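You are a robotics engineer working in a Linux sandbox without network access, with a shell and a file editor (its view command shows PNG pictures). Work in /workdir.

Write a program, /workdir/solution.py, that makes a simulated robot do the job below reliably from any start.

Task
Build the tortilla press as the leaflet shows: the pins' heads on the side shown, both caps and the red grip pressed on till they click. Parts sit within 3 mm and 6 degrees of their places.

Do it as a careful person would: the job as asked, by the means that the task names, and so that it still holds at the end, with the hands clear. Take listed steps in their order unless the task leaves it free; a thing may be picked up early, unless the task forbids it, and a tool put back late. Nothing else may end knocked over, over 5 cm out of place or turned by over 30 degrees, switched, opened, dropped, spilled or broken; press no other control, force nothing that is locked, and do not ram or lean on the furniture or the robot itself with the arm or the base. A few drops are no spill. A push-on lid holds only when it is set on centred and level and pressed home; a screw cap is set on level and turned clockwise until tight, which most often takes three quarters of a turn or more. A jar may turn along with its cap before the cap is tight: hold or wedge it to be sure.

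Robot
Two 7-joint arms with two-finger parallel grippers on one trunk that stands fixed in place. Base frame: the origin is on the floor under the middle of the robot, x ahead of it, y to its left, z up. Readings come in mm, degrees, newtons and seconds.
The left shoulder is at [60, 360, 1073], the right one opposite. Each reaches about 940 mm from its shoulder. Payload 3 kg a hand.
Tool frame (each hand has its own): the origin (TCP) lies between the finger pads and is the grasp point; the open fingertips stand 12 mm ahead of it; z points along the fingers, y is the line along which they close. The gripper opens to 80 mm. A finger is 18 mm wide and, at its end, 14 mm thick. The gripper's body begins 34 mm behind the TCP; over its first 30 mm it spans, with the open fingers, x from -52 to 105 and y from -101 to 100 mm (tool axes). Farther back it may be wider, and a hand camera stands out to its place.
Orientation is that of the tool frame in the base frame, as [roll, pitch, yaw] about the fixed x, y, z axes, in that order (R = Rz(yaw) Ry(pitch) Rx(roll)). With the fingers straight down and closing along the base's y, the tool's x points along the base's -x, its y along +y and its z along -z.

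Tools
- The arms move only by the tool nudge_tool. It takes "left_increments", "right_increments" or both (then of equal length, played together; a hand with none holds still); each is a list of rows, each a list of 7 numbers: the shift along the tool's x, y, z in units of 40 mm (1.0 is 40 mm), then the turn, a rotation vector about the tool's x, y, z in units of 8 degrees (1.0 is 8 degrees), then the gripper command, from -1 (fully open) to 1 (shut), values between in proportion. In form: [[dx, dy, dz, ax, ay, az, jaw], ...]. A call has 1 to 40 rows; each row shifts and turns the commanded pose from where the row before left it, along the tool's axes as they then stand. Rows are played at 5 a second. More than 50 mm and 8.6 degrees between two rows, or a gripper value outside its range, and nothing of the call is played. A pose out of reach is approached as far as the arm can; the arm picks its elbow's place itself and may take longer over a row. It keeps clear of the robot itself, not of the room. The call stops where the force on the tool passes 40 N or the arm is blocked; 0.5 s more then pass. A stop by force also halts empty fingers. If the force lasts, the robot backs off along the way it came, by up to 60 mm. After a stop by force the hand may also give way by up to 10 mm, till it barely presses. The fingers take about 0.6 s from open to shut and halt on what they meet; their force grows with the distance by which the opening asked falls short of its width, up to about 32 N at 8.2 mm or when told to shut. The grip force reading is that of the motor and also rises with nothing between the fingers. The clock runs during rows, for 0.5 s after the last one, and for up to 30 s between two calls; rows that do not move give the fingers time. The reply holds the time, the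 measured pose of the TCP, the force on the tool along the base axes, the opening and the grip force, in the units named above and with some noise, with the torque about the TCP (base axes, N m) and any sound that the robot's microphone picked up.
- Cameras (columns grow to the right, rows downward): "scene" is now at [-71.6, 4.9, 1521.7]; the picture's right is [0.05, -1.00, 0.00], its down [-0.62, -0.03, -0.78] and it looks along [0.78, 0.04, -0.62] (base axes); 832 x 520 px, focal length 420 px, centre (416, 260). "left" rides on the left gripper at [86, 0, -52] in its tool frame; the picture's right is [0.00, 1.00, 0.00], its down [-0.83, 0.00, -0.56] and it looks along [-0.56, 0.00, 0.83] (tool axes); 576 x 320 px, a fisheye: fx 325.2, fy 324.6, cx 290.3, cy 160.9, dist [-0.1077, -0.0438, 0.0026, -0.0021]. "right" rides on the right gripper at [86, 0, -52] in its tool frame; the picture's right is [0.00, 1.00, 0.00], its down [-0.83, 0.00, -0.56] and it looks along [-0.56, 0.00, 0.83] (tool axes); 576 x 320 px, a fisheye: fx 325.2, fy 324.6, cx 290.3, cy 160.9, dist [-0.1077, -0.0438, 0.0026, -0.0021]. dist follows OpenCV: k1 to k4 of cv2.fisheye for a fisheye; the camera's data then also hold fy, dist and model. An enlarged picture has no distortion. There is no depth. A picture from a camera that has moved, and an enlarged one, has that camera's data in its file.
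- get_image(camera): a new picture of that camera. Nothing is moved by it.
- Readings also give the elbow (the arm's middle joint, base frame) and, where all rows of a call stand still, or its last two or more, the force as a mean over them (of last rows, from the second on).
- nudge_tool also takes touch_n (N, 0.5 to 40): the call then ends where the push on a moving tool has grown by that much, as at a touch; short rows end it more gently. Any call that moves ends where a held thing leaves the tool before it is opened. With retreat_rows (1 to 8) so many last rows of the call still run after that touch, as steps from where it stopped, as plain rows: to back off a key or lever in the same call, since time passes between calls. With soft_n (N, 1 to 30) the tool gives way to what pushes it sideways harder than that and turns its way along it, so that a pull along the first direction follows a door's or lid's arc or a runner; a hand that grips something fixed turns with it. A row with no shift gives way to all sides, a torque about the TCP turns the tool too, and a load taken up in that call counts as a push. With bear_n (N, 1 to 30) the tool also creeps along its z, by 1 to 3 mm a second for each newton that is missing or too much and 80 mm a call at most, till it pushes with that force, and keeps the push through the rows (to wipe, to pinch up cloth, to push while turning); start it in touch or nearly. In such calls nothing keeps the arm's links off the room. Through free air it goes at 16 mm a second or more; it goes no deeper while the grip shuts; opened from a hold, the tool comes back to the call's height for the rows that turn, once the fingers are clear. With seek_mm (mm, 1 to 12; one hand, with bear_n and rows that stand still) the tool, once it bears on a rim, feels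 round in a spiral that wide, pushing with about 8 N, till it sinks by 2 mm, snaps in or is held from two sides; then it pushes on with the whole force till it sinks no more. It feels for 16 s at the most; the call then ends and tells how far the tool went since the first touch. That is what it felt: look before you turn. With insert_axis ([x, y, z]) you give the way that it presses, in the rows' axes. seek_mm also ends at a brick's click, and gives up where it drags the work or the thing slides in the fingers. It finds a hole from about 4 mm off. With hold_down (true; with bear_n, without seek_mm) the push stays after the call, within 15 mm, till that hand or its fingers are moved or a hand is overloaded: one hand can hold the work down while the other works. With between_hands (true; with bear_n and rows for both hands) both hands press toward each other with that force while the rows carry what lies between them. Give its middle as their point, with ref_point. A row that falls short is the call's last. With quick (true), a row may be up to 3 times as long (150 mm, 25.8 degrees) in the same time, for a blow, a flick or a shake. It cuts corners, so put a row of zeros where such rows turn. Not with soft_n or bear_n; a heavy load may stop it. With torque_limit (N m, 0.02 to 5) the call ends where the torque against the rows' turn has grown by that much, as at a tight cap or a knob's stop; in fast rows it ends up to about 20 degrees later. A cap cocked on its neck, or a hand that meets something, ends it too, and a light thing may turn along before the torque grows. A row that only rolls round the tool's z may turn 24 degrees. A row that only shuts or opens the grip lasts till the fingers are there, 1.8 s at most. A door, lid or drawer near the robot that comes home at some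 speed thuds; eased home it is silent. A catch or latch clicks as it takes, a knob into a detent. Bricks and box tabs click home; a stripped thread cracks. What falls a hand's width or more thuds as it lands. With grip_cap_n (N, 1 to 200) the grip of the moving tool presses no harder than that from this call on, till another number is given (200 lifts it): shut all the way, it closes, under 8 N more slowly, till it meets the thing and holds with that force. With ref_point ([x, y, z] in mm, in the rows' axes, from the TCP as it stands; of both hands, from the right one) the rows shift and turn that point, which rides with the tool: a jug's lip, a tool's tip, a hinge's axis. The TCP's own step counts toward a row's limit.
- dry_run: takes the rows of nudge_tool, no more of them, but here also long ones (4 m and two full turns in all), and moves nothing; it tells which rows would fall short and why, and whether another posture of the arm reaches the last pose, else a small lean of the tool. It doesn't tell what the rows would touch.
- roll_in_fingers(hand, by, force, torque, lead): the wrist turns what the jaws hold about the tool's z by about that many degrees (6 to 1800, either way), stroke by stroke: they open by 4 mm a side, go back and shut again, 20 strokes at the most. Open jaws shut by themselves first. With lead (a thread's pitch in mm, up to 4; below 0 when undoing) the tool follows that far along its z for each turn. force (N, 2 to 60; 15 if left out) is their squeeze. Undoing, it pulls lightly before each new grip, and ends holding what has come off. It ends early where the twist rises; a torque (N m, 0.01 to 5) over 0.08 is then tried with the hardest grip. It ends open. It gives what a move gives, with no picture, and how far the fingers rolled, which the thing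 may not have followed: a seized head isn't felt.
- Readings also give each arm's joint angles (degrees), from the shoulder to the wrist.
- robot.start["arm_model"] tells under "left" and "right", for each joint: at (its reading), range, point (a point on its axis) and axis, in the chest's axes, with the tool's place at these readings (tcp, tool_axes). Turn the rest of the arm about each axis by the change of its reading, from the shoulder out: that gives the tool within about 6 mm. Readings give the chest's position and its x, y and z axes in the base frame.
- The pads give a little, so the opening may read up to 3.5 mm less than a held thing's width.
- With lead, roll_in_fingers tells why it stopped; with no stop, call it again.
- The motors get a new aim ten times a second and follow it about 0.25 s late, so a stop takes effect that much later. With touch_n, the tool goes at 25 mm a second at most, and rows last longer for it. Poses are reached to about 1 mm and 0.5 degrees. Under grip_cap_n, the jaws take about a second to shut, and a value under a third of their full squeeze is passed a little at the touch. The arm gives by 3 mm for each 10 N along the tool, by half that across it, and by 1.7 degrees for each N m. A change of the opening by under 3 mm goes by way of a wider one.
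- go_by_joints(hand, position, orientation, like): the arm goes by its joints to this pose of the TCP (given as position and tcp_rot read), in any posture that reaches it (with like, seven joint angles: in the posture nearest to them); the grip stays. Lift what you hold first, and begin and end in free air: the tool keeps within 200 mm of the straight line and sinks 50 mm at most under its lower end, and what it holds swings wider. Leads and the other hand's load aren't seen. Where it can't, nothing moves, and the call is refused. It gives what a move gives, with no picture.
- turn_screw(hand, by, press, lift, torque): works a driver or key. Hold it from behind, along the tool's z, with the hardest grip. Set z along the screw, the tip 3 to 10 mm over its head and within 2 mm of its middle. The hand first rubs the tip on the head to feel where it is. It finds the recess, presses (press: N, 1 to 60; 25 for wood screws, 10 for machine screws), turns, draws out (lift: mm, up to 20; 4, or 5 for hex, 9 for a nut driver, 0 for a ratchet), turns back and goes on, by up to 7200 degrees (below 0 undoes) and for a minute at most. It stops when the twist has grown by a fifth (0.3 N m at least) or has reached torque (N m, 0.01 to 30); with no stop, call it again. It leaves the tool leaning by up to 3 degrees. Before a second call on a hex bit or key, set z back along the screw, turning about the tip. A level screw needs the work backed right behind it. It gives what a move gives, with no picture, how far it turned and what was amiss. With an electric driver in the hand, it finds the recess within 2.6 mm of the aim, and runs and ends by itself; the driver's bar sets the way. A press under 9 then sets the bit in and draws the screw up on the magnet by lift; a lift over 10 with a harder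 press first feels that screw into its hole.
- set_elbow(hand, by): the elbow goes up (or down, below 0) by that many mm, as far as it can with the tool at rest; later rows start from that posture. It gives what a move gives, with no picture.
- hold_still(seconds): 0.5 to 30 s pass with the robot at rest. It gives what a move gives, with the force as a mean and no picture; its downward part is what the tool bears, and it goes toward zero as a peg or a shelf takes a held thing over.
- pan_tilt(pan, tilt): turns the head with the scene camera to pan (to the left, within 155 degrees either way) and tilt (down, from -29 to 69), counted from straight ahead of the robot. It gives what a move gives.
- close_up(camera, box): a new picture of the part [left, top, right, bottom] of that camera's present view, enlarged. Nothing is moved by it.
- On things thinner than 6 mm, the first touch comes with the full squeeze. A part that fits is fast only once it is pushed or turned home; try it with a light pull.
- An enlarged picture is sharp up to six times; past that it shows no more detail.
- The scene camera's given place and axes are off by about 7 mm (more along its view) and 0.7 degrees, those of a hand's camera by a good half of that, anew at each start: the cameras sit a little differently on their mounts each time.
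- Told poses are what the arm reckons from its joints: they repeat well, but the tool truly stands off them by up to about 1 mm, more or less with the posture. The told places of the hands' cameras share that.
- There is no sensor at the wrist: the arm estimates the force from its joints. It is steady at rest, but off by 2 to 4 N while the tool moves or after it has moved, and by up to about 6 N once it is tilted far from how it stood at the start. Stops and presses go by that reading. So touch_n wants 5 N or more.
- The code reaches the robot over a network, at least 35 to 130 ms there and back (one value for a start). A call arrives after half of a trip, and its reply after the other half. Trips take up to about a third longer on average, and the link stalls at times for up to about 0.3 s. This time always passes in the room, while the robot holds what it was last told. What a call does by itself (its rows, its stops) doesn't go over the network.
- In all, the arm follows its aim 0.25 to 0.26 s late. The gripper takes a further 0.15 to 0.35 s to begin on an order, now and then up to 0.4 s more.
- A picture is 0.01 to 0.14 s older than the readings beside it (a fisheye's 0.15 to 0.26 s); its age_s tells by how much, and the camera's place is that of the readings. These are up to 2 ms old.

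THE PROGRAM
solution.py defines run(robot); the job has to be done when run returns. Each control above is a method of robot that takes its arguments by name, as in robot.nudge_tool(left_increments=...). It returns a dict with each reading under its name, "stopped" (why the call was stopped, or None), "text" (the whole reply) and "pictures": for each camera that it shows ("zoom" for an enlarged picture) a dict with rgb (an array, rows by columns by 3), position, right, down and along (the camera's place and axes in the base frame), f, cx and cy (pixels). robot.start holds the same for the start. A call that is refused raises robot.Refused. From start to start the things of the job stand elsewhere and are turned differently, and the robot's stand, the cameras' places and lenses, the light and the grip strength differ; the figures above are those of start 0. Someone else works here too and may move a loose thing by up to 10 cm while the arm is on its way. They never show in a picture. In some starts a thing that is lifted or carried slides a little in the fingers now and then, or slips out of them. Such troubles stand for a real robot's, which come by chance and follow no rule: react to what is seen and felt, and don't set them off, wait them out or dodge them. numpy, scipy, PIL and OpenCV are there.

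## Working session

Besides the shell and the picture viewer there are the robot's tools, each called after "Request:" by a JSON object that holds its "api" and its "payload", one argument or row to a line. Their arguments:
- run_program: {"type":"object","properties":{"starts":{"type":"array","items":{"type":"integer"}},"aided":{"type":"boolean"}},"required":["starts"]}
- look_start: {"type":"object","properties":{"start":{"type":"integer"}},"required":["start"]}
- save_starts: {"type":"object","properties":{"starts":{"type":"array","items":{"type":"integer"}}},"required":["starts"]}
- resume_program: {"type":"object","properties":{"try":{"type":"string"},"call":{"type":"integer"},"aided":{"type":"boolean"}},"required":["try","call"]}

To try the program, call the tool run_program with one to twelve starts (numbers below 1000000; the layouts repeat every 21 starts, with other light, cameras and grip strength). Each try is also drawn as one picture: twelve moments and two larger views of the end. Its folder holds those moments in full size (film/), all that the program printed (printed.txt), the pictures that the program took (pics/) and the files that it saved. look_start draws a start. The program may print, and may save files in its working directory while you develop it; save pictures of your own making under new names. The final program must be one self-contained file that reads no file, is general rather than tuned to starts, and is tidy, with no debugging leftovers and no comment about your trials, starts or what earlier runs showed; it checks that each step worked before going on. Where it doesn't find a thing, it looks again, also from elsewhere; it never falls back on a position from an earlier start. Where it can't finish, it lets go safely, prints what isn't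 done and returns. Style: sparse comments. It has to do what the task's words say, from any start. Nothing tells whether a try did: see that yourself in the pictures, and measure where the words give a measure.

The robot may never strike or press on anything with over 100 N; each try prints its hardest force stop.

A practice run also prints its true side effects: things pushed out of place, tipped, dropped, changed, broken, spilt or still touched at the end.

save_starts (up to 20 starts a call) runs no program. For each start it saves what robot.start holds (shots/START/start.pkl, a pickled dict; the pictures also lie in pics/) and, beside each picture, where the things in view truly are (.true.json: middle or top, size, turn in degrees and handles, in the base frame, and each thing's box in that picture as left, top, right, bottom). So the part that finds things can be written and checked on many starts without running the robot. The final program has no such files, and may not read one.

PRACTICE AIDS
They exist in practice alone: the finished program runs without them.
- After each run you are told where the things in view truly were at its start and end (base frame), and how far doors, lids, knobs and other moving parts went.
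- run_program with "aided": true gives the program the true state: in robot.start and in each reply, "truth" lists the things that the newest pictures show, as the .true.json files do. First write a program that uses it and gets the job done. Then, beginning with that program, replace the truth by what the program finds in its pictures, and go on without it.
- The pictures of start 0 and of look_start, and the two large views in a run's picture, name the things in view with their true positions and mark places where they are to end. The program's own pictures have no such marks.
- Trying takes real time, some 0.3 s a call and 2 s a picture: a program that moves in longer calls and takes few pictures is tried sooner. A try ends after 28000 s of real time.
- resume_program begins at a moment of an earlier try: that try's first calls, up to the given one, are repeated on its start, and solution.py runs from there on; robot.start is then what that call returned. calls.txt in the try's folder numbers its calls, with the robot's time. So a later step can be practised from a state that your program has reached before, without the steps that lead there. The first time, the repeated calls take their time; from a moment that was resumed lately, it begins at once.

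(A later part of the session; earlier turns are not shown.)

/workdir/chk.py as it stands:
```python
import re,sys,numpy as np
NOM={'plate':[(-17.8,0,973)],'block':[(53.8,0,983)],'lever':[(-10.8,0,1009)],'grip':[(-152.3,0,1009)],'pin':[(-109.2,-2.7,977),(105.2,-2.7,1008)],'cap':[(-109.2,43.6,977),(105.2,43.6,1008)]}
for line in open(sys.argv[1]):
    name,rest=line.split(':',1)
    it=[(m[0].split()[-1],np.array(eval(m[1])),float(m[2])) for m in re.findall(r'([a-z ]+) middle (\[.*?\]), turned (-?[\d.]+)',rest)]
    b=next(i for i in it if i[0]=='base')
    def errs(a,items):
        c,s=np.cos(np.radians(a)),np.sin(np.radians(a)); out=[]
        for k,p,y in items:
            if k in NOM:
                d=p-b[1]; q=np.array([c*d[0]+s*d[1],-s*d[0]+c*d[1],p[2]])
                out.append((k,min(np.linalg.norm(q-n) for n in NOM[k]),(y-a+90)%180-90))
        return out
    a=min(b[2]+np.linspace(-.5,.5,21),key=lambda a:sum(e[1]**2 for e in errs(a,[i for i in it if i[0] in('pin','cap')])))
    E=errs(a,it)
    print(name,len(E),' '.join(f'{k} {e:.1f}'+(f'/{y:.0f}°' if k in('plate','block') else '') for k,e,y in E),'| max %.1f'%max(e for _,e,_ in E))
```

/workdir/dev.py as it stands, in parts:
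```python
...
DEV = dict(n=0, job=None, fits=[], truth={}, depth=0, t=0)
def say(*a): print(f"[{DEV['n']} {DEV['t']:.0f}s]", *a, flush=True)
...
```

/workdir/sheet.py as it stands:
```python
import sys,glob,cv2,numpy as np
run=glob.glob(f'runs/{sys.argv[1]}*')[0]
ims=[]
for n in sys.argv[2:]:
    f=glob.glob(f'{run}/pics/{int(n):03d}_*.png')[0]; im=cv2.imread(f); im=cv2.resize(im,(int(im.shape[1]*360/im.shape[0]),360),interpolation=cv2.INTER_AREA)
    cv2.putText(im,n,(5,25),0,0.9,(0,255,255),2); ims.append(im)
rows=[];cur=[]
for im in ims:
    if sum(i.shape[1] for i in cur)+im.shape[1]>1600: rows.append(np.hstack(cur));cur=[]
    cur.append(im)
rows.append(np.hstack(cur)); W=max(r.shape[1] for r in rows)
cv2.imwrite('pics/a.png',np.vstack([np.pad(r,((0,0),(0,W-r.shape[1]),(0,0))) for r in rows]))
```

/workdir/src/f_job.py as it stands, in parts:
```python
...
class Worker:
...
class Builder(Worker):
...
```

```bash
cd /workdir; cat build.py; cat mk.sh; sed -n 80,200p dev.py; cat lg.sh
```

```text
import glob,sys
s=''.join(open(f).read() for f in sorted(glob.glob('/workdir/src/[a-h]_*.py')))
for extra in sys.argv[1:]: s+='\n\n'+open(extra).read()
open('/workdir/solution.py','w').write(s)
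compile(s,'solution.py','exec')
#!/bin/bash
python3 build.py dev.py; sed -i 's/in_a_row < 9:/in_a_row < 7:/' solution.py
Builder.press = press
_follow = Body.follow
def follow(self, arm, path):
    try: return _follow(self, arm, path)
    finally:
        q = arm.posture(path[-1])
        g = DEV['job'].plan.link_gap(arm, arm.joints) if DEV['job'].room.right else 99
        if q is None or norm(arm.elbow(q) - arm.elbow(arm.joints)) > 110 or g < 15: say('   DRIFT', arm.side, arm.joints, 'planned', q, f'gap {g:.0f}')
Body.follow = follow
_sb = Setback.__init__
def sb(self, *a):
    _sb(self, *a); say('SETBACK', *a); DEV.setdefault('sb', []).append((DEV['n'], *a))
Setback.__init__ = sb
def snapshot(J):
    R = J.room; idx = lambda t: None if t is None else R.things.index(t)
    return dict(n=DEV['n'], start=DEV['start'], room=(R.top, R.front, R.right), scene=J.body.scene, scene_error=J.body.scene_error,
                things=[(t.local, getattr(t.carrier, 'side', 'base') if t.carrier else None) for t in R.things],
                arms=[(a.mount, a.asked, idx(a.load), a.width) for a in J.body.arms], fitted={k: idx(t) for k, t in J.fitted.items()})
def restore(J, S):
    R = J.room; R.top, R.front, R.right = S['room']; J.body.scene, J.body.scene_error = S['scene'], S['scene_error']
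    for t, (l, c) in zip(R.things, S['things']): t.local, t.carrier = l, c and getattr(J, c)
    for a, (m, k, l, w) in zip(J.body.arms, S['arms']): a.mount, a.asked, a.load, a.width = m, k, None if l is None else R.things[l], w
    J.fitted = {k: R.things[i] for k, i in S['fitted'].items()}
_step = Builder.step
def step(self, seat):
    if seat == DEV.get('until'): raise KeyboardInterrupt
    say('STEP', seat, f'cpu {time.process_time():.0f}')
    pickle.dump(snapshot(self), open(f"ck_{seat.replace(' ', '_')}_{DEV['n']}.pkl", 'wb'))
    return _step(self, seat)
Builder.step = step
def guarded(cls, name):
    f = getattr(cls, name)
    def g(self, *a):
        try: return f(self, *a)
        except Setback: raise
        except Exception as e:
            print(traceback.format_exc()); DEV.setdefault('sb', []).append((DEV['n'], 'BUG ' + repr(e))); raise
    setattr(cls, name, g)
for c, n in ((Builder, 'step'), (Builder, 'review'), (Worker, 'first_look'), (Worker, 'overview'), (Worker, 'free_hands')): guarded(c, n)
def true_errors(J):
    out = []
    try:
        T = {}
        for t in DEV.get('seen', {}).values(): T.setdefault(t['name'].split()[-1], []).append(np.array(t['centre'], float))
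        B = level(*T['base'][0][:2], 915, yaw_of(J.base.pose))
        for seat, thing in J.fitted.items():
            c = apply(SEATS[seat][0], thing.shape.centre)
            e = min((apply(inv(B), p) - c for p in T[thing.kind]), key=norm)
            out.append(f"{seat[0]}{seat.split()[-1][0]} {norm(e[:2]):.1f}")
    except Exception as e: out.append(repr(e))
    return ' '.join(out)
def run(robot):
    cfg = open('/workdir/dev.cfg').read().split('\n') if os.path.exists('/workdir/dev.cfg') else ['', '']
    DEV['until'] = cfg[1]
    if cfg[0] and 'arm_model' not in robot.start or cfg[0] and robot.start.get('t', 1) > 0:
        
        def when(p):
            n = p[:-4].split('_')[-1]
            return abs(float(next(l.split()[1] for l in open(os.path.dirname(p) + '/calls.txt') if l.split()[0] == n)) - robot.start['t'])
        S = pickle.load(open(min(cfg[0].split(), key=when), 'rb')); robot.start = S['start']; DEV['n'] = S['n']
        J = Builder(robot); restore(J, S); J.ready = True; J.body.call('hold_still', seconds=0.5)
    else: J = Builder(robot)
    DEV['start'] = robot.start; DEV['job'] = J
    if os.path.exists('/workdir/hook.py'): globals()['J'] = J; exec(open('/workdir/hook.py').read(), globals())
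    try: J.build()
    except KeyboardInterrupt: say('until')
    except Exception: print(traceback.format_exc()[-500:])
    pickle.dump(DEV['fits'], open('fits.pkl', 'wb')); pickle.dump((robot.start['arm_model'], DEV.get('moves')), open('moves.pkl', 'wb')); print(('.' * 199 + '\n') * 12); say('END', len(J.fitted), [f'{n} {s[:44]}' for n, s in DEV.get('sb', []) if 'left the tool' not in s], true_errors(J), f'cpu {time.process_time():.0f}')
#!/bin/bash
# usage: lg.sh run from to [width]
awk -v a=$2 -v b=$3 '{ if (match($0,/^\[[0-9]+/)) n=substr($0,2,RLENGTH-1)+0; if (n>=a && n<=b) print }' runs/$1*/printed.txt | grep -v "^Setback\|^\.\.\.\." | sed -e 's/(right hand)//; s/(left hand)//; s/the force on the tool changed by as much as was asked.*/TOUCH/; s/the force on the tool changed by as mu/TOUCH/; s/  */ /g; s/{.touch_n.: \([0-9]*\)}/t\1/' | cut -c1-${4:-170}
```

```bash
cd /workdir; cat > hook.py <<'E'
_sits = Builder.sits_true
_loc = Worker.locate
def loc2(self, thing, reach=25, slack=0.7, arm=None):
    if traceback.extract_stack()[-2].name == 'amiss': DEV['look'] = DEV.get('look', 0) + 1
    return _loc(self, thing, reach, slack, arm)
Worker.locate = loc2
def sits(self, seat):
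    r = _sits(self, seat); say('SITS', DEV['look'], seat, r)
    return r and DEV['look'] > 1
Builder.sits_true = sits
E
cat dev.cfg; python3 build.py dev.py
```

```text
(no output)
```

Request:
{"api": "run_program", "payload": {
  "starts": [172,173,174,175,176,177,178,179,180,181,182,183]
}}

```text
start 172: the program ran to its end; ended at 646 s after 327 calls; force stops 0; side effects: none; picture: runs/061_start172/film.png
truly, at the start (base frame, mm): press base middle [829.0, 72.0, 970.0], turned -3.0 degrees; top plate middle [694.0, 302.0, 940.0], turned -82.0 degrees; pressure block middle [630.0, 529.0, 930.0], turned -74.0 degrees; press lever middle [770.0, -76.0, 926.0], turned 177.0 degrees; pivot pin middle [760.0, -205.0, 930.0], turned 101.0 degrees; pivot pin middle [815.0, -194.0, 930.0], turned 101.0 degrees; lever grip middle [649.0, -138.0, 929.0], turned -174.0 degrees; pin cap middle [628.0, -231.0, 924.0], turned 0.0 degrees; pin cap middle [626.0, -295.0, 924.0], turned -34.0 degrees; pin rest middle [790.0, -213.0, 923.0], turned -79.0 degrees
truly, at the end (base frame, mm): press base middle [699.0, 111.0, 970.0], turned -1.0 degrees; top plate middle [681.0, 112.0, 973.0], turned -1.0 degrees; pressure block middle [753.0, 110.0, 983.0], turned 178.0 degrees; press lever middle [690.0, 111.0, 1009.0], turned -6.0 degrees; pivot pin middle [805.0, 106.0, 1008.0], turned -1.0 degrees; pivot pin middle [590.0, 110.0, 977.0], turned -1.0 degrees; lever grip middle [548.0, 113.0, 1009.0], turned 17.0 degrees; pin cap middle [591.0, 156.0, 977.0], turned -1.0 degrees; pin cap middle [806.0, 152.0, 1008.0], turned -1.0 degrees
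truly, parts that move: wrap drawer slides from 0 (shut) to 357 (open) mm: 0 at the start, 0 to 0 on the way, 0 at the end; baking tool drawer slides from 0 (shut) to 357 (open) mm: 0 at the start, 0 to 0 on the way, 0 at the end

The press is built.
.......................................................................................................................................................................................................
.......................................................................................................................................................................................................
.......................................................................................................................................................................................................
.......................................................................................................................................................................................................
.......................................................................................................................................................................................................
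.......................................................................................................................................................................................................
.......................................................................................................................................................................................................
.......................................................................................................................................................................................................
.......................................................................................................................................................................................................
.......................................................................................................................................................................................................
.......................................................................................................................................................................................................
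.......................................................................................................................................................................................................

[327 646s] END 8 ['21 the plate is not where it was'] KeyError('base') cpu 54

start 173: the program ran to its end; ended at 621 s after 325 calls; force stops 0; side effects: none; picture: runs/061_start173/film.png
truly, at the start (base frame, mm): press base middle [752.0, 78.0, 970.0], turned 1.0 degrees; top plate middle [645.0, 376.0, 940.0], turned -92.0 degrees; pressure block middle [645.0, 601.0, 930.0], turned -135.0 degrees; press lever middle [754.0, -52.0, 926.0], turned 179.0 degrees; pivot pin middle [811.0, -146.0, 930.0], turned 50.0 degrees; pivot pin middle [854.0, -182.0, 930.0], turned 50.0 degrees; lever grip middle [584.0, -158.0, 929.0], turned 171.0 degrees; pin cap middle [540.0, -86.0, 924.0], turned -16.0 degrees; pin cap middle [609.0, -309.0, 924.0], turned -29.0 degrees; pin rest middle [824.0, -174.0, 923.0], turned -130.0 degrees; tortilla press leaflet middle [861.0, 392.0, 1048.0], turned -89.0 degrees
truly, at the end (base frame, mm): press base middle [645.0, 91.0, 970.0], turned -1.0 degrees; top plate middle [628.0, 92.0, 973.0], turned -1.0 degrees; pressure block middle [700.0, 91.0, 983.0], turned -1.0 degrees; press lever middle [635.0, 92.0, 1009.0], turned 4.0 degrees; pivot pin middle [751.0, 87.0, 1008.0], turned -1.0 degrees; pivot pin middle [536.0, 89.0, 977.0], turned -1.0 degrees; lever grip middle [493.0, 94.0, 1009.0], turned -68.0 degrees; pin cap middle [537.0, 136.0, 977.0], turned -26.0 degrees; pin cap middle [751.0, 133.0, 1008.0], turned -1.0 degrees
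truly, parts that move: wrap drawer slides from 0 (shut) to 357 (open) mm: 0 at the start, 0 to 0 on the way, 0 at the end; baking tool drawer slides from 0 (shut) to 357 (open) mm: 0 at the start, 0 to 0 on the way, 0 at the end
 2 grip True
[324 615s] free_hands
The press is built.
.......................................................................................................................................................................................................
.......................................................................................................................................................................................................
.......................................................................................................................................................................................................
.......................................................................................................................................................................................................
.......................................................................................................................................................................................................
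.......................................................................................................................................................................................................
.......................................................................................................................................................................................................
.......................................................................................................................................................................................................
.......................................................................................................................................................................................................
.......................................................................................................................................................................................................
.......................................................................................................................................................................................................
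.......................................................................................................................................................................................................

[325 620s] END 8 [] KeyError('base') cpu 49

start 174: the program ran to its end; ended at 759 s after 374 calls; force stops 0; side effects: none; picture: runs/061_start174/film.png
truly, at the start (base frame, mm): press base middle [750.0, -76.0, 970.0], turned 172.0 degrees; top plate middle [652.0, 139.0, 940.0], turned -176.0 degrees; pressure block middle [588.0, 373.0, 930.0], turned -147.0 degrees; press lever middle [709.0, -210.0, 926.0], turned -180.0 degrees; pivot pin middle [778.0, -322.0, 930.0], turned 123.0 degrees; pivot pin middle [825.0, -292.0, 930.0], turned 123.0 degrees; lever grip middle [626.0, -275.0, 929.0], turned -171.0 degrees; pin cap middle [637.0, -330.0, 924.0], turned 17.0 degrees; pin cap middle [639.0, -389.0, 924.0], turned -29.0 degrees; pin rest middle [809.0, -318.0, 923.0], turned -57.0 degrees
truly, at the end (base frame, mm): press base middle [640.0, 5.0, 970.0], turned 3.0 degrees; top plate middle [623.0, 4.0, 973.0], turned 3.0 degrees; pressure block middle [694.0, 7.0, 983.0], turned 2.0 degrees; press lever middle [630.0, 5.0, 1009.0], turned 3.0 degrees; pivot pin middle [746.0, 8.0, 1008.0], turned 3.0 degrees; pivot pin middle [532.0, -5.0, 977.0], turned 3.0 degrees; lever grip middle [488.0, -4.0, 1009.0], turned 66.0 degrees; pin cap middle [743.0, 54.0, 1008.0], turned 3.0 degrees; pin cap middle [530.0, 42.0, 977.0], turned -177.0 degrees
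truly, parts that move: wrap drawer slides from 0 (shut) to 357 (open) mm: 0 at the start, 0 to 0 on the way, 0 at the end; baking tool drawer slides from 0 (shut) to 357 (open) mm: 0 at the start, 0 to 0 on the way, 0 at the end
ess is built.
.......................................................................................................................................................................................................
.......................................................................................................................................................................................................
.......................................................................................................................................................................................................
.......................................................................................................................................................................................................
.......................................................................................................................................................................................................
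.......................................................................................................................................................................................................
.......................................................................................................................................................................................................
.......................................................................................................................................................................................................
.......................................................................................................................................................................................................
.......................................................................................................................................................................................................
.......................................................................................................................................................................................................
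.......................................................................................................................................................................................................

[374 759s] END 8 ['135 the cap has slipped out of the hand'] KeyError('base') cpu 64

start 175: the program ran to its end; ended at 636 s after 324 calls; force stops 0; side effects: none; picture: runs/061_start175/film.png
truly, at the start (base frame, mm): press base middle [796.0, 15.0, 970.0], turned -1.0 degrees; top plate middle [657.0, 247.0, 940.0], turned 104.0 degrees; pressure block middle [595.0, 437.0, 930.0], turned -129.0 degrees; press lever middle [791.0, -124.0, 926.0], turned -174.0 degrees; pivot pin middle [783.0, -258.0, 930.0], turned 78.0 degrees; pivot pin middle [838.0, -269.0, 930.0], turned 78.0 degrees; lever grip middle [582.0, -146.0, 929.0], turned 180.0 degrees; pin cap middle [657.0, -294.0, 924.0], turned 26.0 degrees; pin cap middle [561.0, -354.0, 924.0], turned 10.0 degrees
truly, at the end (base frame, mm): press base middle [649.0, 65.0, 970.0], turned -1.0 degrees; top plate middle [632.0, 65.0, 973.0], turned -1.0 degrees; pressure block middle [703.0, 64.0, 983.0], turned -2.0 degrees; press lever middle [639.0, 65.0, 1009.0], turned 0.0 degrees; pivot pin middle [755.0, 59.0, 1008.0], turned -1.0 degrees; pivot pin middle [540.0, 64.0, 977.0], turned -1.0 degrees; lever grip middle [497.0, 67.0, 1009.0], turned 66.0 degrees; pin cap middle [756.0, 106.0, 1008.0], turned -1.0 degrees; pin cap middle [541.0, 110.0, 977.0], turned -1.0 degrees
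truly, parts that move: wrap drawer slides from 0 (shut) to 357 (open) mm: 0 at the start, 0 to 0 on the way, 0 at the end; baking tool drawer slides from 0 (shut) to 357 (open) mm: 0 at the start, 0 to 0 on the way, 0 at the end
 2 grip True
[323 630s] free_hands
The press is built.
.......................................................................................................................................................................................................
.......................................................................................................................................................................................................
.......................................................................................................................................................................................................
.......................................................................................................................................................................................................
.......................................................................................................................................................................................................
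.......................................................................................................................................................................................................
.......................................................................................................................................................................................................
.......................................................................................................................................................................................................
.......................................................................................................................................................................................................
.......................................................................................................................................................................................................
.......................................................................................................................................................................................................
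.......................................................................................................................................................................................................

[324 636s] END 8 [] KeyError('base') cpu 47

start 176: the program ran to its end; ended at 713 s after 364 calls; force stops 0; side effects: none; picture: runs/061_start176/film.png
truly, at the start (base frame, mm): press base middle [766.0, 23.0, 970.0], turned 171.0 degrees; top plate middle [696.0, 296.0, 940.0], turned -99.0 degrees; pressure block middle [624.0, 499.0, 930.0], turned -60.0 degrees; press lever middle [759.0, -110.0, 926.0], turned 180.0 degrees; pivot pin middle [751.0, -293.0, 930.0], turned 58.0 degrees; pivot pin middle [798.0, -322.0, 930.0], turned 58.0 degrees; lever grip middle [784.0, -199.0, 929.0], turned 171.0 degrees; pin cap middle [608.0, -186.0, 924.0], turned 5.0 degrees; pin cap middle [675.0, -217.0, 924.0], turned -21.0 degrees; pin rest middle [767.0, -319.0, 923.0], turned -122.0 degrees; tortilla press leaflet middle [917.0, 387.0, 1048.0], turned -88.0 degrees
truly, at the end (base frame, mm): press base middle [694.0, 108.0, 970.0], turned 3.0 degrees; top plate middle [675.0, 107.0, 973.0], turned 3.0 degrees; pressure block middle [747.0, 111.0, 983.0], turned 3.0 degrees; press lever middle [684.0, 108.0, 1009.0], turned -1.0 degrees; pivot pin middle [799.0, 111.0, 1008.0], turned 3.0 degrees; pivot pin middle [585.0, 98.0, 977.0], turned 4.0 degrees; lever grip middle [542.0, 98.0, 1009.0], turned 75.0 degrees; pin cap middle [582.0, 145.0, 977.0], turned 3.0 degrees; pin cap middle [797.0, 157.0, 1008.0], turned 3.0 degrees
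truly, parts that move: wrap drawer slides from 0 (shut) to 357 (open) mm: 0 at the start, 0 to 0 on the way, 0 at the end; baking tool drawer slides from 0 (shut) to 357 (open) mm: 0 at the start, 0 to 0 on the way, 0 at the end
 2 grip True
[363 707s] free_hands
The press is built.
.......................................................................................................................................................................................................
.......................................................................................................................................................................................................
.......................................................................................................................................................................................................
.......................................................................................................................................................................................................
.......................................................................................................................................................................................................
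.......................................................................................................................................................................................................
.......................................................................................................................................................................................................
.......................................................................................................................................................................................................
.......................................................................................................................................................................................................
.......................................................................................................................................................................................................
.......................................................................................................................................................................................................
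.......................................................................................................................................................................................................

[364 713s] END 8 [] KeyError('base') cpu 56

start 177: the program ran to its end; ended at 685 s after 343 calls; force stops 0; side effects: none; picture: runs/061_start177/film.png
truly, at the start (base frame, mm): press base middle [781.0, 39.0, 970.0], turned -175.0 degrees; top plate middle [641.0, 262.0, 940.0], turned 178.0 degrees; pressure block middle [600.0, 415.0, 930.0], turned 62.0 degrees; press lever middle [736.0, -105.0, 926.0], turned 175.0 degrees; pivot pin middle [733.0, -290.0, 930.0], turned 69.0 degrees; pivot pin middle [785.0, -310.0, 930.0], turned 69.0 degrees; lever grip middle [725.0, -195.0, 929.0], turned 156.0 degrees; pin cap middle [619.0, -220.0, 924.0], turned -1.0 degrees; pin cap middle [570.0, -316.0, 924.0], turned -30.0 degrees; tortilla press leaflet middle [877.0, 364.0, 1048.0], turned -90.0 degrees; pin rest middle [754.0, -312.0, 923.0], turned -111.0 degrees
truly, at the end (base frame, mm): press base middle [647.0, 79.0, 970.0], turned 1.0 degrees; top plate middle [630.0, 79.0, 973.0], turned 1.0 degrees; pressure block middle [701.0, 79.0, 983.0], turned 1.0 degrees; press lever middle [637.0, 79.0, 1009.0], turned 1.0 degrees; pivot pin middle [753.0, 77.0, 1008.0], turned 1.0 degrees; pivot pin middle [538.0, 74.0, 977.0], turned 1.0 degrees; lever grip middle [495.0, 76.0, 1009.0], turned -63.0 degrees; pin cap middle [537.0, 120.0, 977.0], turned 1.0 degrees; pin cap middle [752.0, 124.0, 1008.0], turned 1.0 degrees
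truly, parts that move: wrap drawer slides from 0 (shut) to 357 (open) mm: 0 at the start, 0 to 0 on the way, 0 at the end; baking tool drawer slides from 0 (shut) to 357 (open) mm: 0 at the start, 0 to 0 on the way, 0 at the end
rip True
[342 680s] free_hands
Not in place: high cap.
.......................................................................................................................................................................................................
.......................................................................................................................................................................................................
.......................................................................................................................................................................................................
.......................................................................................................................................................................................................
.......................................................................................................................................................................................................
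.......................................................................................................................................................................................................
.......................................................................................................................................................................................................
.......................................................................................................................................................................................................
.......................................................................................................................................................................................................
.......................................................................................................................................................................................................
.......................................................................................................................................................................................................
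.......................................................................................................................................................................................................

[343 685s] END 8 [] KeyError('base') cpu 57

start 178: the program ran to its end; ended at 659 s after 349 calls; force stops 0; side effects: none; picture: runs/061_start178/film.png
truly, at the start (base frame, mm): press base middle [760.0, 12.0, 970.0], turned -1.0 degrees; top plate middle [642.0, 262.0, 940.0], turned 11.0 degrees; pressure block middle [595.0, 560.0, 930.0], turned 10.0 degrees; press lever middle [738.0, -133.0, 926.0], turned 179.0 degrees; pivot pin middle [734.0, -286.0, 930.0], turned 52.0 degrees; pivot pin middle [778.0, -320.0, 930.0], turned 52.0 degrees; lever grip middle [586.0, -199.0, 929.0], turned -167.0 degrees; pin cap middle [622.0, -255.0, 924.0], turned -34.0 degrees; pin cap middle [561.0, -321.0, 924.0], turned 13.0 degrees; pin rest middle [748.0, -314.0, 923.0], turned -128.0 degrees
truly, at the end (base frame, mm): press base middle [643.0, 57.0, 970.0], turned -1.0 degrees; top plate middle [626.0, 58.0, 973.0], turned -1.0 degrees; pressure block middle [697.0, 57.0, 983.0], turned -2.0 degrees; press lever middle [633.0, 57.0, 1009.0], turned -8.0 degrees; pivot pin middle [749.0, 52.0, 1008.0], turned -1.0 degrees; pivot pin middle [534.0, 56.0, 977.0], turned 0.0 degrees; lever grip middle [491.0, 58.0, 1009.0], turned 44.0 degrees; pin cap middle [750.0, 99.0, 1008.0], turned -1.0 degrees; pin cap middle [534.0, 102.0, 977.0], turned -1.0 degrees
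truly, parts that move: wrap drawer slides from 0 (shut) to 357 (open) mm: 0 at the start, 0 to 0 on the way, 0 at the end; baking tool drawer slides from 0 (shut) to 357 (open) mm: 0 at the start, 0 to 0 on the way, 0 at the end
................................................................................................................................................................................
.......................................................................................................................................................................................................
.......................................................................................................................................................................................................
.......................................................................................................................................................................................................
.......................................................................................................................................................................................................
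.......................................................................................................................................................................................................
.......................................................................................................................................................................................................
.......................................................................................................................................................................................................
.......................................................................................................................................................................................................
.......................................................................................................................................................................................................
.......................................................................................................................................................................................................
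.......................................................................................................................................................................................................

[349 658s] END 8 ['21 the plate is not where it was', '42 the plate has slipped out of the hand'] KeyError('base') cpu 58

start 179: the program ran to its end; ended at 911 s after 451 calls; force stops 0; side effects: none; picture: runs/061_start179/film.png
truly, at the start (base frame, mm): press base middle [698.0, 74.0, 970.0], turned 170.0 degrees; top plate middle [657.0, 393.0, 940.0], turned 76.0 degrees; pressure block middle [676.0, 585.0, 930.0], turned -136.0 degrees; press lever middle [709.0, -60.0, 926.0], turned 180.0 degrees; pivot pin middle [835.0, -153.0, 930.0], turned 116.0 degrees; pivot pin middle [885.0, -128.0, 930.0], turned 116.0 degrees; lever grip middle [706.0, -154.0, 929.0], turned -153.0 degrees; pin cap middle [754.0, -224.0, 924.0], turned 19.0 degrees; pin cap middle [657.0, -281.0, 924.0], turned 33.0 degrees; tortilla press leaflet middle [878.0, 433.0, 1048.0], turned -91.0 degrees; pin rest middle [866.0, -153.0, 923.0], turned -64.0 degrees
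truly, at the end (base frame, mm): press base middle [647.0, 119.0, 970.0], turned 3.0 degrees; top plate middle [629.0, 119.0, 973.0], turned 3.0 degrees; pressure block middle [701.0, 122.0, 983.0], turned -178.0 degrees; press lever middle [637.0, 119.0, 1009.0], turned -2.0 degrees; pivot pin middle [752.0, 122.0, 1008.0], turned 3.0 degrees; pivot pin middle [538.0, 110.0, 977.0], turned -177.0 degrees; lever grip middle [495.0, 112.0, 1009.0], turned -79.0 degrees; pin cap middle [536.0, 157.0, 977.0], turned 3.0 degrees; pin cap middle [750.0, 169.0, 1008.0], turned 3.0 degrees
truly, parts that move: wrap drawer slides from 0 (shut) to 357 (open) mm: 0 at the start, 0 to 0 on the way, 0 at the end; baking tool drawer slides from 0 (shut) to 357 (open) mm: 0 at the start, 0 to 0 on the way, 0 at the end
............................................................................................................................
.......................................................................................................................................................................................................
.......................................................................................................................................................................................................
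.......................................................................................................................................................................................................
.......................................................................................................................................................................................................
.......................................................................................................................................................................................................
.......................................................................................................................................................................................................
.......................................................................................................................................................................................................
.......................................................................................................................................................................................................
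.......................................................................................................................................................................................................
.......................................................................................................................................................................................................
.......................................................................................................................................................................................................

[451 911s] END 8 ['100 the pin has slipped out of the hand', '375 the grip has slipped out of the hand', '400 the grip has slipped out of the hand'] KeyError('base') cpu 102

start 180: the program ran to its end; ended at 852 s after 420 calls; force stops 0; side effects: none; picture: runs/061_start180/film.png
truly, at the start (base frame, mm): press base middle [756.0, 135.0, 970.0], turned -7.0 degrees; top plate middle [650.0, 454.0, 940.0], turned -98.0 degrees; pressure block middle [614.0, 660.0, 930.0], turned 48.0 degrees; press lever middle [740.0, -16.0, 926.0], turned 172.0 degrees; pivot pin middle [855.0, -114.0, 930.0], turned 80.0 degrees; pivot pin middle [910.0, -124.0, 930.0], turned 80.0 degrees; lever grip middle [645.0, -94.0, 929.0], turned -165.0 degrees; pin cap middle [724.0, -218.0, 924.0], turned 32.0 degrees; pin cap middle [679.0, -285.0, 924.0], turned -20.0 degrees; pin rest middle [881.0, -132.0, 923.0], turned -100.0 degrees; tortilla press leaflet middle [876.0, 466.0, 1048.0], turned -88.0 degrees
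truly, at the end (base frame, mm): press base middle [646.0, 172.0, 970.0], turned -1.0 degrees; top plate middle [627.0, 172.0, 973.0], turned -1.0 degrees; pressure block middle [698.0, 171.0, 983.0], turned 179.0 degrees; press lever middle [635.0, 172.0, 1009.0], turned 0.0 degrees; pivot pin middle [536.0, 171.0, 977.0], turned -1.0 degrees; pivot pin middle [751.0, 167.0, 1008.0], turned -1.0 degrees; lever grip middle [494.0, 175.0, 1009.0], turned 40.0 degrees; pin cap middle [752.0, 213.0, 1008.0], turned -1.0 degrees; pin cap middle [537.0, 217.0, 977.0], turned -1.0 degrees; fridge door middle [351.0, -719.0, 1262.0], turned to 0.0 degrees (shut 0.0, open 112.0)
truly, parts that move: fridge door turns from 0 (shut) to 112 (open) degrees: 0 at the start, 0 to 0 on the way, 0 at the end; wrap drawer slides from 0 (shut) to 357 (open) mm: 0 at the start, 0 to 0 on the way, 0 at the end; baking tool drawer slides from 0 (shut) to 357 (open) mm: 0 at the start, 0 to 0 on the way, 0 at the end
.....................................................................................................................................................................
.......................................................................................................................................................................................................
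.......................................................................................................................................................................................................
.......................................................................................................................................................................................................
.......................................................................................................................................................................................................
.......................................................................................................................................................................................................
.......................................................................................................................................................................................................
.......................................................................................................................................................................................................
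.......................................................................................................................................................................................................
.......................................................................................................................................................................................................
.......................................................................................................................................................................................................
.......................................................................................................................................................................................................

[420 852s] END 8 ['153 the block has slipped out of the hand', '180 the block has slipped out of the hand'] KeyError('base') cpu 113

start 181: the program ran to its end; ended at 707 s after 353 calls; force stops 0; side effects: none; picture: runs/061_start181/film.png
truly, at the start (base frame, mm): press base middle [822.0, -22.0, 970.0], turned -6.0 degrees; top plate middle [765.0, 238.0, 940.0], turned -96.0 degrees; pressure block middle [740.0, 470.0, 930.0], turned -12.0 degrees; press lever middle [798.0, -172.0, 926.0], turned 177.0 degrees; pivot pin middle [783.0, -332.0, 930.0], turned 104.0 degrees; pivot pin middle [837.0, -318.0, 930.0], turned 104.0 degrees; lever grip middle [690.0, -240.0, 929.0], turned -166.0 degrees; pin cap middle [647.0, -299.0, 924.0], turned -22.0 degrees; pin cap middle [691.0, -409.0, 924.0], turned 10.0 degrees; pin rest middle [813.0, -338.0, 923.0], turned -76.0 degrees
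truly, at the end (base frame, mm): press base middle [736.0, 5.0, 970.0], turned -5.0 degrees; top plate middle [719.0, 6.0, 973.0], turned -6.0 degrees; pressure block middle [790.0, -1.0, 983.0], turned -6.0 degrees; press lever middle [725.0, 6.0, 1009.0], turned -5.0 degrees; pivot pin middle [840.0, -9.0, 1008.0], turned -5.0 degrees; pivot pin middle [628.0, 11.0, 977.0], turned -5.0 degrees; lever grip middle [584.0, 19.0, 1009.0], turned 62.0 degrees; pin cap middle [844.0, 38.0, 1008.0], turned -5.0 degrees; pin cap middle [632.0, 58.0, 977.0], turned -5.0 degrees
truly, parts that move: wrap drawer slides from 0 (shut) to 357 (open) mm: 0 at the start, 0 to 0 on the way, 0 at the end; baking tool drawer slides from 0 (shut) to 357 (open) mm: 0 at the start, 0 to 0 on the way, 0 at the end
 2 grip True
[352 702s] free_hands
The press is built.
.......................................................................................................................................................................................................
.......................................................................................................................................................................................................
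.......................................................................................................................................................................................................
.......................................................................................................................................................................................................
.......................................................................................................................................................................................................
.......................................................................................................................................................................................................
.......................................................................................................................................................................................................
.......................................................................................................................................................................................................
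.......................................................................................................................................................................................................
.......................................................................................................................................................................................................
.......................................................................................................................................................................................................
.......................................................................................................................................................................................................

[353 707s] END 8 [] KeyError('base') cpu 56

start 182: the program ran to its end; ended at 667 s after 329 calls; force stops 0; side effects: none; picture: runs/061_start182/film.png
truly, at the start (base frame, mm): press base middle [775.0, 21.0, 970.0], turned 178.0 degrees; top plate middle [605.0, 257.0, 940.0], turned 99.0 degrees; pressure block middle [669.0, 452.0, 930.0], turned -158.0 degrees; press lever middle [797.0, -135.0, 926.0], turned 179.0 degrees; pivot pin middle [745.0, -284.0, 930.0], turned 52.0 degrees; pivot pin middle [789.0, -318.0, 930.0], turned 52.0 degrees; lever grip middle [572.0, -123.0, 929.0], turned -179.0 degrees; pin cap middle [637.0, -165.0, 924.0], turned 14.0 degrees; pin cap middle [631.0, -339.0, 924.0], turned 37.0 degrees; pin rest middle [758.0, -312.0, 923.0], turned -128.0 degrees; tortilla press leaflet middle [880.0, 374.0, 1048.0], turned -91.0 degrees
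truly, at the end (base frame, mm): press base middle [647.0, 57.0, 970.0], turned 0.0 degrees; top plate middle [629.0, 57.0, 973.0], turned 0.0 degrees; pressure block middle [701.0, 57.0, 983.0], turned -1.0 degrees; press lever middle [637.0, 58.0, 1009.0], turned -1.0 degrees; pivot pin middle [753.0, 55.0, 1008.0], turned 0.0 degrees; pivot pin middle [538.0, 53.0, 977.0], turned 0.0 degrees; lever grip middle [495.0, 56.0, 1009.0], turned 20.0 degrees; pin cap middle [538.0, 100.0, 977.0], turned 0.0 degrees; pin cap middle [752.0, 101.0, 1008.0], turned 0.0 degrees
truly, parts that move: wrap drawer slides from 0 (shut) to 357 (open) mm: 0 at the start, 0 to 0 on the way, 0 at the end; baking tool drawer slides from 0 (shut) to 357 (open) mm: 0 at the start, 0 to 0 on the way, 0 at the end
s
The press is built.
.......................................................................................................................................................................................................
.......................................................................................................................................................................................................
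.......................................................................................................................................................................................................
.......................................................................................................................................................................................................
.......................................................................................................................................................................................................
.......................................................................................................................................................................................................
.......................................................................................................................................................................................................
.......................................................................................................................................................................................................
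.......................................................................................................................................................................................................
.......................................................................................................................................................................................................
.......................................................................................................................................................................................................
.......................................................................................................................................................................................................

[329 667s] END 8 ['14 the base is not where it was'] KeyError('base') cpu 50

start 183: the program ran to its end; ended at 651 s after 331 calls; force stops 0; side effects: none; picture: runs/061_start183/film.png
truly, at the start (base frame, mm): press base middle [755.0, 22.0, 970.0], turned 5.0 degrees; top plate middle [644.0, 267.0, 940.0], turned -69.0 degrees; pressure block middle [664.0, 503.0, 930.0], turned -172.0 degrees; press lever middle [759.0, -127.0, 926.0], turned 179.0 degrees; pivot pin middle [720.0, -308.0, 930.0], turned 102.0 degrees; pivot pin middle [774.0, -296.0, 930.0], turned 102.0 degrees; lever grip middle [617.0, -197.0, 929.0], turned 165.0 degrees; pin cap middle [621.0, -260.0, 924.0], turned -35.0 degrees; pin cap middle [573.0, -279.0, 924.0], turned -6.0 degrees; pin rest middle [750.0, -315.0, 923.0], turned -78.0 degrees
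truly, at the end (base frame, mm): press base middle [654.0, 56.0, 970.0], turned -4.0 degrees; top plate middle [637.0, 58.0, 973.0], turned -4.0 degrees; pressure block middle [708.0, 53.0, 983.0], turned -4.0 degrees; press lever middle [644.0, 57.0, 1009.0], turned -6.0 degrees; pivot pin middle [759.0, 47.0, 1008.0], turned -4.0 degrees; pivot pin middle [545.0, 60.0, 977.0], turned -3.0 degrees; lever grip middle [502.0, 66.0, 1009.0], turned 19.0 degrees; pin cap middle [548.0, 106.0, 977.0], turned -3.0 degrees; pin cap middle [762.0, 94.0, 1008.0], turned -4.0 degrees
truly, parts that move: wrap drawer slides from 0 (shut) to 357 (open) mm: 0 at the start, 0 to 0 on the way, 0 at the end; baking tool drawer slides from 0 (shut) to 357 (open) mm: 0 at the start, 0 to 0 on the way, 0 at the end
The press is built.
.......................................................................................................................................................................................................
.......................................................................................................................................................................................................
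.......................................................................................................................................................................................................
.......................................................................................................................................................................................................
.......................................................................................................................................................................................................
.......................................................................................................................................................................................................
.......................................................................................................................................................................................................
.......................................................................................................................................................................................................
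.......................................................................................................................................................................................................
.......................................................................................................................................................................................................
.......................................................................................................................................................................................................
.......................................................................................................................................................................................................

[331 651s] END 8 ['135 the block is not where it was'] KeyError('base') cpu 52
```

```bash
cd /workdir; rm hook.py; cat > t061.txt <<'E'
172: press base middle [699.0, 111.0, 970.0], turned -1.0 degrees; top plate middle [681.0, 112.0, 973.0], turned -1.0 degrees; pressure block middle [753.0, 110.0, 983.0], turned 178.0 degrees; press lever middle [690.0, 111.0, 1009.0], turned -6.0 degrees; pivot pin middle [805.0, 106.0, 1008.0], turned -1.0 degrees; pivot pin middle [590.0, 110.0, 977.0], turned -1.0 degrees; lever grip middle [548.0, 113.0, 1009.0], turned 17.0 degrees; pin cap middle [591.0, 156.0, 977.0], turned -1.0 degrees; pin cap middle [806.0, 152.0, 1008.0], turned -1.0 degrees
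173: press base middle [645.0, 91.0, 970.0], turned -1.0 degrees; top plate middle [628.0, 92.0, 973.0], turned -1.0 degrees; pressure block middle [700.0, 91.0, 983.0], turned -1.0 degrees; press lever middle [635.0, 92.0, 1009.0], turned 4.0 degrees; pivot pin middle [751.0, 87.0, 1008.0], turned -1.0 degrees; pivot pin middle [536.0, 89.0, 977.0], turned -1.0 degrees; lever grip middle [493.0, 94.0, 1009.0], turned -68.0 degrees; pin cap middle [537.0, 136.0, 977.0], turned -26.0 degrees; pin cap middle [751.0, 133.0, 1008.0], turned -1.0 degrees
174: press base middle [640.0, 5.0, 970.0], turned 3.0 degrees; top plate middle [623.0, 4.0, 973.0], turned 3.0 degrees; pressure block middle [694.0, 7.0, 983.0], turned 2.0 degrees; press lever middle [630.0, 5.0, 1009.0], turned 3.0 degrees; pivot pin middle [746.0, 8.0, 1008.0], turned 3.0 degrees; pivot pin middle [532.0, -5.0, 977.0], turned 3.0 degrees; lever grip middle [488.0, -4.0, 1009.0], turned 66.0 degrees; pin cap middle [743.0, 54.0, 1008.0], turned 3.0 degrees; pin cap middle [530.0, 42.0, 977.0], turned -177.0 degrees
175: press base middle [649.0, 65.0, 970.0], turned -1.0 degrees; top plate middle [632.0, 65.0, 973.0], turned -1.0 degrees; pressure block middle [703.0, 64.0, 983.0], turned -2.0 degrees; press lever middle [639.0, 65.0, 1009.0], turned 0.0 degrees; pivot pin middle [755.0, 59.0, 1008.0], turned -1.0 degrees; pivot pin middle [540.0, 64.0, 977.0], turned -1.0 degrees; lever grip middle [497.0, 67.0, 1009.0], turned 66.0 degrees; pin cap middle [756.0, 106.0, 1008.0], turned -1.0 degrees; pin cap middle [541.0, 110.0, 977.0], turned -1.0 degrees
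176: press base middle [694.0, 108.0, 970.0], turned 3.0 degrees; top plate middle [675.0, 107.0, 973.0], turned 3.0 degrees; pressure block middle [747.0, 111.0, 983.0], turned 3.0 degrees; press lever middle [684.0, 108.0, 1009.0], turned -1.0 degrees; pivot pin middle [799.0, 111.0, 1008.0], turned 3.0 degrees; pivot pin middle [585.0, 98.0, 977.0], turned 4.0 degrees; lever grip middle [542.0, 98.0, 1009.0], turned 75.0 degrees; pin cap middle [582.0, 145.0, 977.0], turned 3.0 degrees; pin cap middle [797.0, 157.0, 1008.0], turned 3.0 degrees
177: press base middle [647.0, 79.0, 970.0], turned 1.0 degrees; top plate middle [630.0, 79.0, 973.0], turned 1.0 degrees; pressure block middle [701.0, 79.0, 983.0], turned 1.0 degrees; press lever middle [637.0, 79.0, 1009.0], turned 1.0 degrees; pivot pin middle [753.0, 77.0, 1008.0], turned 1.0 degrees; pivot pin middle [538.0, 74.0, 977.0], turned 1.0 degrees; lever grip middle [495.0, 76.0, 1009.0], turned -63.0 degrees; pin cap middle [537.0, 120.0, 977.0], turned 1.0 degrees; pin cap middle [752.0, 124.0, 1008.0], turned 1.0 degrees
178: press base middle [643.0, 57.0, 970.0], turned -1.0 degrees; top plate middle [626.0, 58.0, 973.0], turned -1.0 degrees; pressure block middle [697.0, 57.0, 983.0], turned -2.0 degrees; press lever middle [633.0, 57.0, 1009.0], turned -8.0 degrees; pivot pin middle [749.0, 52.0, 1008.0], turned -1.0 degrees; pivot pin middle [534.0, 56.0, 977.0], turned 0.0 degrees; lever grip middle [491.0, 58.0, 1009.0], turned 44.0 degrees; pin cap middle [750.0, 99.0, 1008.0], turned -1.0 degrees; pin cap middle [534.0, 102.0, 977.0], turned -1.0 degrees
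179: press base middle [647.0, 119.0, 970.0], turned 3.0 degrees; top plate middle [629.0, 119.0, 973.0], turned 3.0 degrees; pressure block middle [701.0, 122.0, 983.0], turned -178.0 degrees; press lever middle [637.0, 119.0, 1009.0], turned -2.0 degrees; pivot pin middle [752.0, 122.0, 1008.0], turned 3.0 degrees; pivot pin middle [538.0, 110.0, 977.0], turned -177.0 degrees; lever grip middle [495.0, 112.0, 1009.0], turned -79.0 degrees; pin cap middle [536.0, 157.0, 977.0], turned 3.0 degrees; pin cap middle [750.0, 169.0, 1008.0], turned 3.0 degrees
180: press base middle [646.0, 172.0, 970.0], turned -1.0 degrees; top plate middle [627.0, 172.0, 973.0], turned -1.0 degrees; pressure block middle [698.0, 171.0, 983.0], turned 179.0 degrees; press lever middle [635.0, 172.0, 1009.0], turned 0.0 degrees; pivot pin middle [536.0, 171.0, 977.0], turned -1.0 degrees; pivot pin middle [751.0, 167.0, 1008.0], turned -1.0 degrees; lever grip middle [494.0, 175.0, 1009.0], turned 40.0 degrees; pin cap middle [752.0, 213.0, 1008.0], turned -1.0 degrees; pin cap middle [537.0, 217.0, 977.0], turned -1.0 degrees
181: press base middle [736.0, 5.0, 970.0], turned -5.0 degrees; top plate middle [719.0, 6.0, 973.0], turned -6.0 degrees; pressure block middle [790.0, -1.0, 983.0], turned -6.0 degrees; press lever middle [725.0, 6.0, 1009.0], turned -5.0 degrees; pivot pin middle [840.0, -9.0, 1008.0], turned -5.0 degrees; pivot pin middle [628.0, 11.0, 977.0], turned -5.0 degrees; lever grip middle [584.0, 19.0, 1009.0], turned 62.0 degrees; pin cap middle [844.0, 38.0, 1008.0], turned -5.0 degrees; pin cap middle [632.0, 58.0, 977.0], turned -5.0 degrees
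182: press base middle [647.0, 57.0, 970.0], turned 0.0 degrees; top plate middle [629.0, 57.0, 973.0], turned 0.0 degrees; pressure block middle [701.0, 57.0, 983.0], turned -1.0 degrees; press lever middle [637.0, 58.0, 1009.0], turned -1.0 degrees; pivot pin middle [753.0, 55.0, 1008.0], turned 0.0 degrees; pivot pin middle [538.0, 53.0, 977.0], turned 0.0 degrees; lever grip middle [495.0, 56.0, 1009.0], turned 20.0 degrees; pin cap middle [538.0, 100.0, 977.0], turned 0.0 degrees; pin cap middle [752.0, 101.0, 1008.0], turned 0.0 degrees
183: press base middle [654.0, 56.0, 970.0], turned -4.0 degrees; top plate middle [637.0, 58.0, 973.0], turned -4.0 degrees; pressure block middle [708.0, 53.0, 983.0], turned -4.0 degrees; press lever middle [644.0, 57.0, 1009.0], turned -6.0 degrees; pivot pin middle [759.0, 47.0, 1008.0], turned -4.0 degrees; pivot pin middle [545.0, 60.0, 977.0], turned -3.0 degrees; lever grip middle [502.0, 66.0, 1009.0], turned 19.0 degrees; pin cap middle [548.0, 106.0, 977.0], turned -3.0 degrees; pin cap middle [762.0, 94.0, 1008.0], turned -4.0 degrees
E
python3 chk.py t061.txt; for d in runs/061_start1*; do echo $d "| look1 true: $(grep -c 'SITS 1 .* True' $d/printed.txt) look2 true: $(grep -c 'SITS 2 .* True' $d/printed.txt) | $(grep -E '^(The press|Not in)' $d/printed.txt) | slips $(grep -cE '^Setback.*(left the tool|slipped)' $d/printed.txt) setbacks $(grep -c '^Setback' $d/printed.txt)"; done; grep "error high cap" runs/061_start177/printed.txt; grep -B3 "error high cap" runs/061_start177/printed.txt | tail -4; grep -h DRIFT runs/061_*/printed.txt | head
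```

```text
172 8 plate 0.7/0° block 0.2/-1° lever 1.8 pin 0.9 pin 0.5 grip 1.7 cap 0.8 cap 1.1 | max 1.8
173 8 plate 1.1/-0° block 1.4/-0° lever 1.2 pin 0.8 pin 0.7 grip 1.2 cap 0.7 cap 0.4 | max 1.4
174 8 plate 0.8/-0° block 1.1/-1° lever 1.0 pin 0.9 pin 1.4 grip 0.4 cap 0.7 cap 1.5 | max 1.5
175 8 plate 0.9/0° block 0.3/-1° lever 0.8 pin 1.3 pin 0.7 grip 1.3 cap 0.9 cap 1.0 | max 1.3
176 8 plate 1.2/-0° block 0.7/-0° lever 1.0 pin 0.5 pin 0.9 grip 1.1 cap 0.5 cap 0.9 | max 1.2
177 8 plate 0.8/0° block 0.9/0° lever 0.8 pin 1.2 pin 0.6 grip 0.7 cap 0.9 cap 0.6 | max 1.2
178 8 plate 1.1/-0° block 0.9/-1° lever 0.8 pin 1.0 pin 0.3 grip 1.6 cap 1.1 cap 0.7 | max 1.6
179 8 plate 1.0/-0° block 0.3/-1° lever 1.0 pin 0.2 pin 0.3 grip 1.4 cap 0.6 cap 0.8 | max 1.4
180 8 plate 1.2/0° block 1.8/0° lever 0.3 pin 0.8 pin 0.4 grip 0.3 cap 0.7 cap 0.9 | max 1.8
181 8 plate 1.0/-1° block 1.1/-1° lever 0.2 pin 1.6 pin 1.8 grip 0.4 cap 1.0 cap 0.9 | max 1.8
182 8 plate 0.2/-0° block 0.4/-1° lever 1.3 pin 0.8 pin 0.7 grip 0.3 cap 0.5 cap 0.3 | max 1.3
183 8 plate 1.2/-0° block 0.4/-0° lever 0.9 pin 0.2 pin 0.2 grip 0.7 cap 0.4 cap 1.0 | max 1.2
runs/061_start172 | look1 true: 8 look2 true: 8 | The press is built. | slips 0 setbacks 1
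runs/061_start173 | look1 true: 8 look2 true: 8 | The press is built. | slips 0 setbacks 0
runs/061_start174 | look1 true: 8 look2 true: 8 | The press is built. | slips 1 setbacks 1
runs/061_start175 | look1 true: 8 look2 true: 8 | The press is built. | slips 0 setbacks 0
runs/061_start176 | look1 true: 8 look2 true: 8 | The press is built. | slips 0 setbacks 0
runs/061_start177 | look1 true: 7 look2 true: 7 | Not in place: high cap. | slips 0 setbacks 0
runs/061_start178 | look1 true: 8 look2 true: 8 | The press is built. | slips 1 setbacks 2
runs/061_start179 | look1 true: 8 look2 true: 8 | The press is built. | slips 3 setbacks 3
runs/061_start180 | look1 true: 8 look2 true: 8 | The press is built. | slips 2 setbacks 2
runs/061_start181 | look1 true: 8 look2 true: 8 | The press is built. | slips 0 setbacks 0
runs/061_start182 | look1 true: 8 look2 true: 8 | The press is built. | slips 0 setbacks 1
runs/061_start183 | look1 true: 8 look2 true: 8 | The press is built. | slips 0 setbacks 1
[298 601s]    error high cap True [ 0.8 -0.4 -0.3] 0.27801308607181585  | base 
[302 608s]    error high cap True [ 0.8 -0.3 -0.3] 0.32079829880605004  | base 
[337 670s]    error high cap False [ 0.8 -0.3 -0.3] 0.32079829880605004  | base 
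[342 680s]    error high cap False [ 0.8 -0.3 -0.3] 0.32079829880605004  | base 
[342 680s] SITS 2 high pin True
[342 680s] measure cap high cap
[342 680s]   fit refit cap [340] 0.68 moved [1.8 0.3 0.2] [ 0.1 -1.7 -0.6]
[342 680s]    error high cap False [ 0.8 -0.3 -0.3] 0.32079829880605004  | base 
[71 143s]    DRIFT right [   7.2   51.    -4.3   50.4   15.3   80.9 -100.5] planned [  4.9  51.1   0.   50.1  12.1  80.6 -99.7] gap 13
[86 183s]    DRIFT right [ 64.7  42.3 -69.3 107.6  51.1  63.7  83.3] planned [  5.8  18.8   0.  111.3   7.4  47.7 109.4] gap 75
[89 186s]    DRIFT right [ 65.   43.1 -69.6 108.1  53.   63.5  82.2] planned [  5.8  19.1   0.  111.4   7.5  47.2 109.3] gap 75
[93 194s]    DRIFT right [ 64.3  43.1 -68.6 107.6  52.4  63.6  82.8] planned [  6.   19.7   0.  111.1   7.7  47.2 109.3] gap 77
[95 196s]    DRIFT right [ 66.   40.9 -70.4 106.9  49.5  65.4  82.7] planned [  6.4  17.6   0.  110.3   7.2  50.2 107.8] gap 80
[153 319s]    DRIFT left [ -26.3    1.7   20.4  121.4   -0.8   56.9 -162. ] planned [  16.5   23.4    0.    95.    -0.1   61.5 -164.8] gap 671
[171 342s]    DRIFT left [-129.8  -23.9  112.5  122.    28.1   52.2   -1.6] planned [-14.3   9.6  -0.  123.4  -0.2  47.   17.9] gap 584
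[174 344s]    DRIFT left [-129.8  -23.9  112.7  122.7   28.7   51.    -2. ] planned [-14.4   9.8   0.  123.8   0.1  46.4  17.5] gap 583
[176 348s]    DRIFT left [-134.3  -26.1  117.6  122.8   31.5   49.3   -4.4] planned [-14.4  12.3   0.  124.8   0.1  42.9  17.5] gap 582
[179 354s]    DRIFT left [-131.5  -24.   114.3  122.3   28.9   51.4   -2.8] planned [-14.5  10.3   0.  123.6   0.6  46.3  16.7] gap 585
```

```bash
cd /workdir; grep -A3 "measure cap high cap" runs/061_start177/printed.txt | cut -c1-120; ls runs/061_start177/pics/*_zoom.png | tail -6; python3 sheet.py 061_start177 $(ls runs/061_start177/pics/*_zoom.png | tail -6 | xargs -n1 basename | cut -c1-3)
```

```text
[298 601s] measure cap high cap
[298 601s]   fit refit cap [298] 0.87 moved [0.  0.2 0.1] [ 0.3 -0.  -0.1]
[298 601s]    error high cap True [ 0.8 -0.4 -0.3] 0.27801308607181585  | base 
[298 601s] STEP grip cpu 49
--
[302 608s] measure cap high cap
[302 608s]   fit refit cap [300] 0.81 moved [ 0. -1.  0.] [-0.2 18.5 -0.1]
[302 608s]    error high cap True [ 0.8 -0.3 -0.3] 0.32079829880605004  | base 
[302 608s] correct block
--
[337 670s] measure cap high cap
[337 670s]   fit refit cap [335] 0.77 moved [-0.6  0.8 -0. ] [-0.3  2.4  0.3]
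[337 670s]    error high cap False [ 0.8 -0.3 -0.3] 0.32079829880605004  | base 
[337 670s] measure grip grip
--
[342 680s] measure cap high cap
[342 680s]   fit refit cap [340] 0.68 moved [1.8 0.3 0.2] [ 0.1 -1.7 -0.6]
[342 680s]    error high cap False [ 0.8 -0.3 -0.3] 0.32079829880605004  | base 
[342 680s] measure grip grip
runs/061_start177/pics/377_zoom.png
runs/061_start177/pics/378_zoom.png
runs/061_start177/pics/379_zoom.png
runs/061_start177/pics/383_zoom.png
runs/061_start177/pics/384_zoom.png
runs/061_start177/pics/385_zoom.png
```

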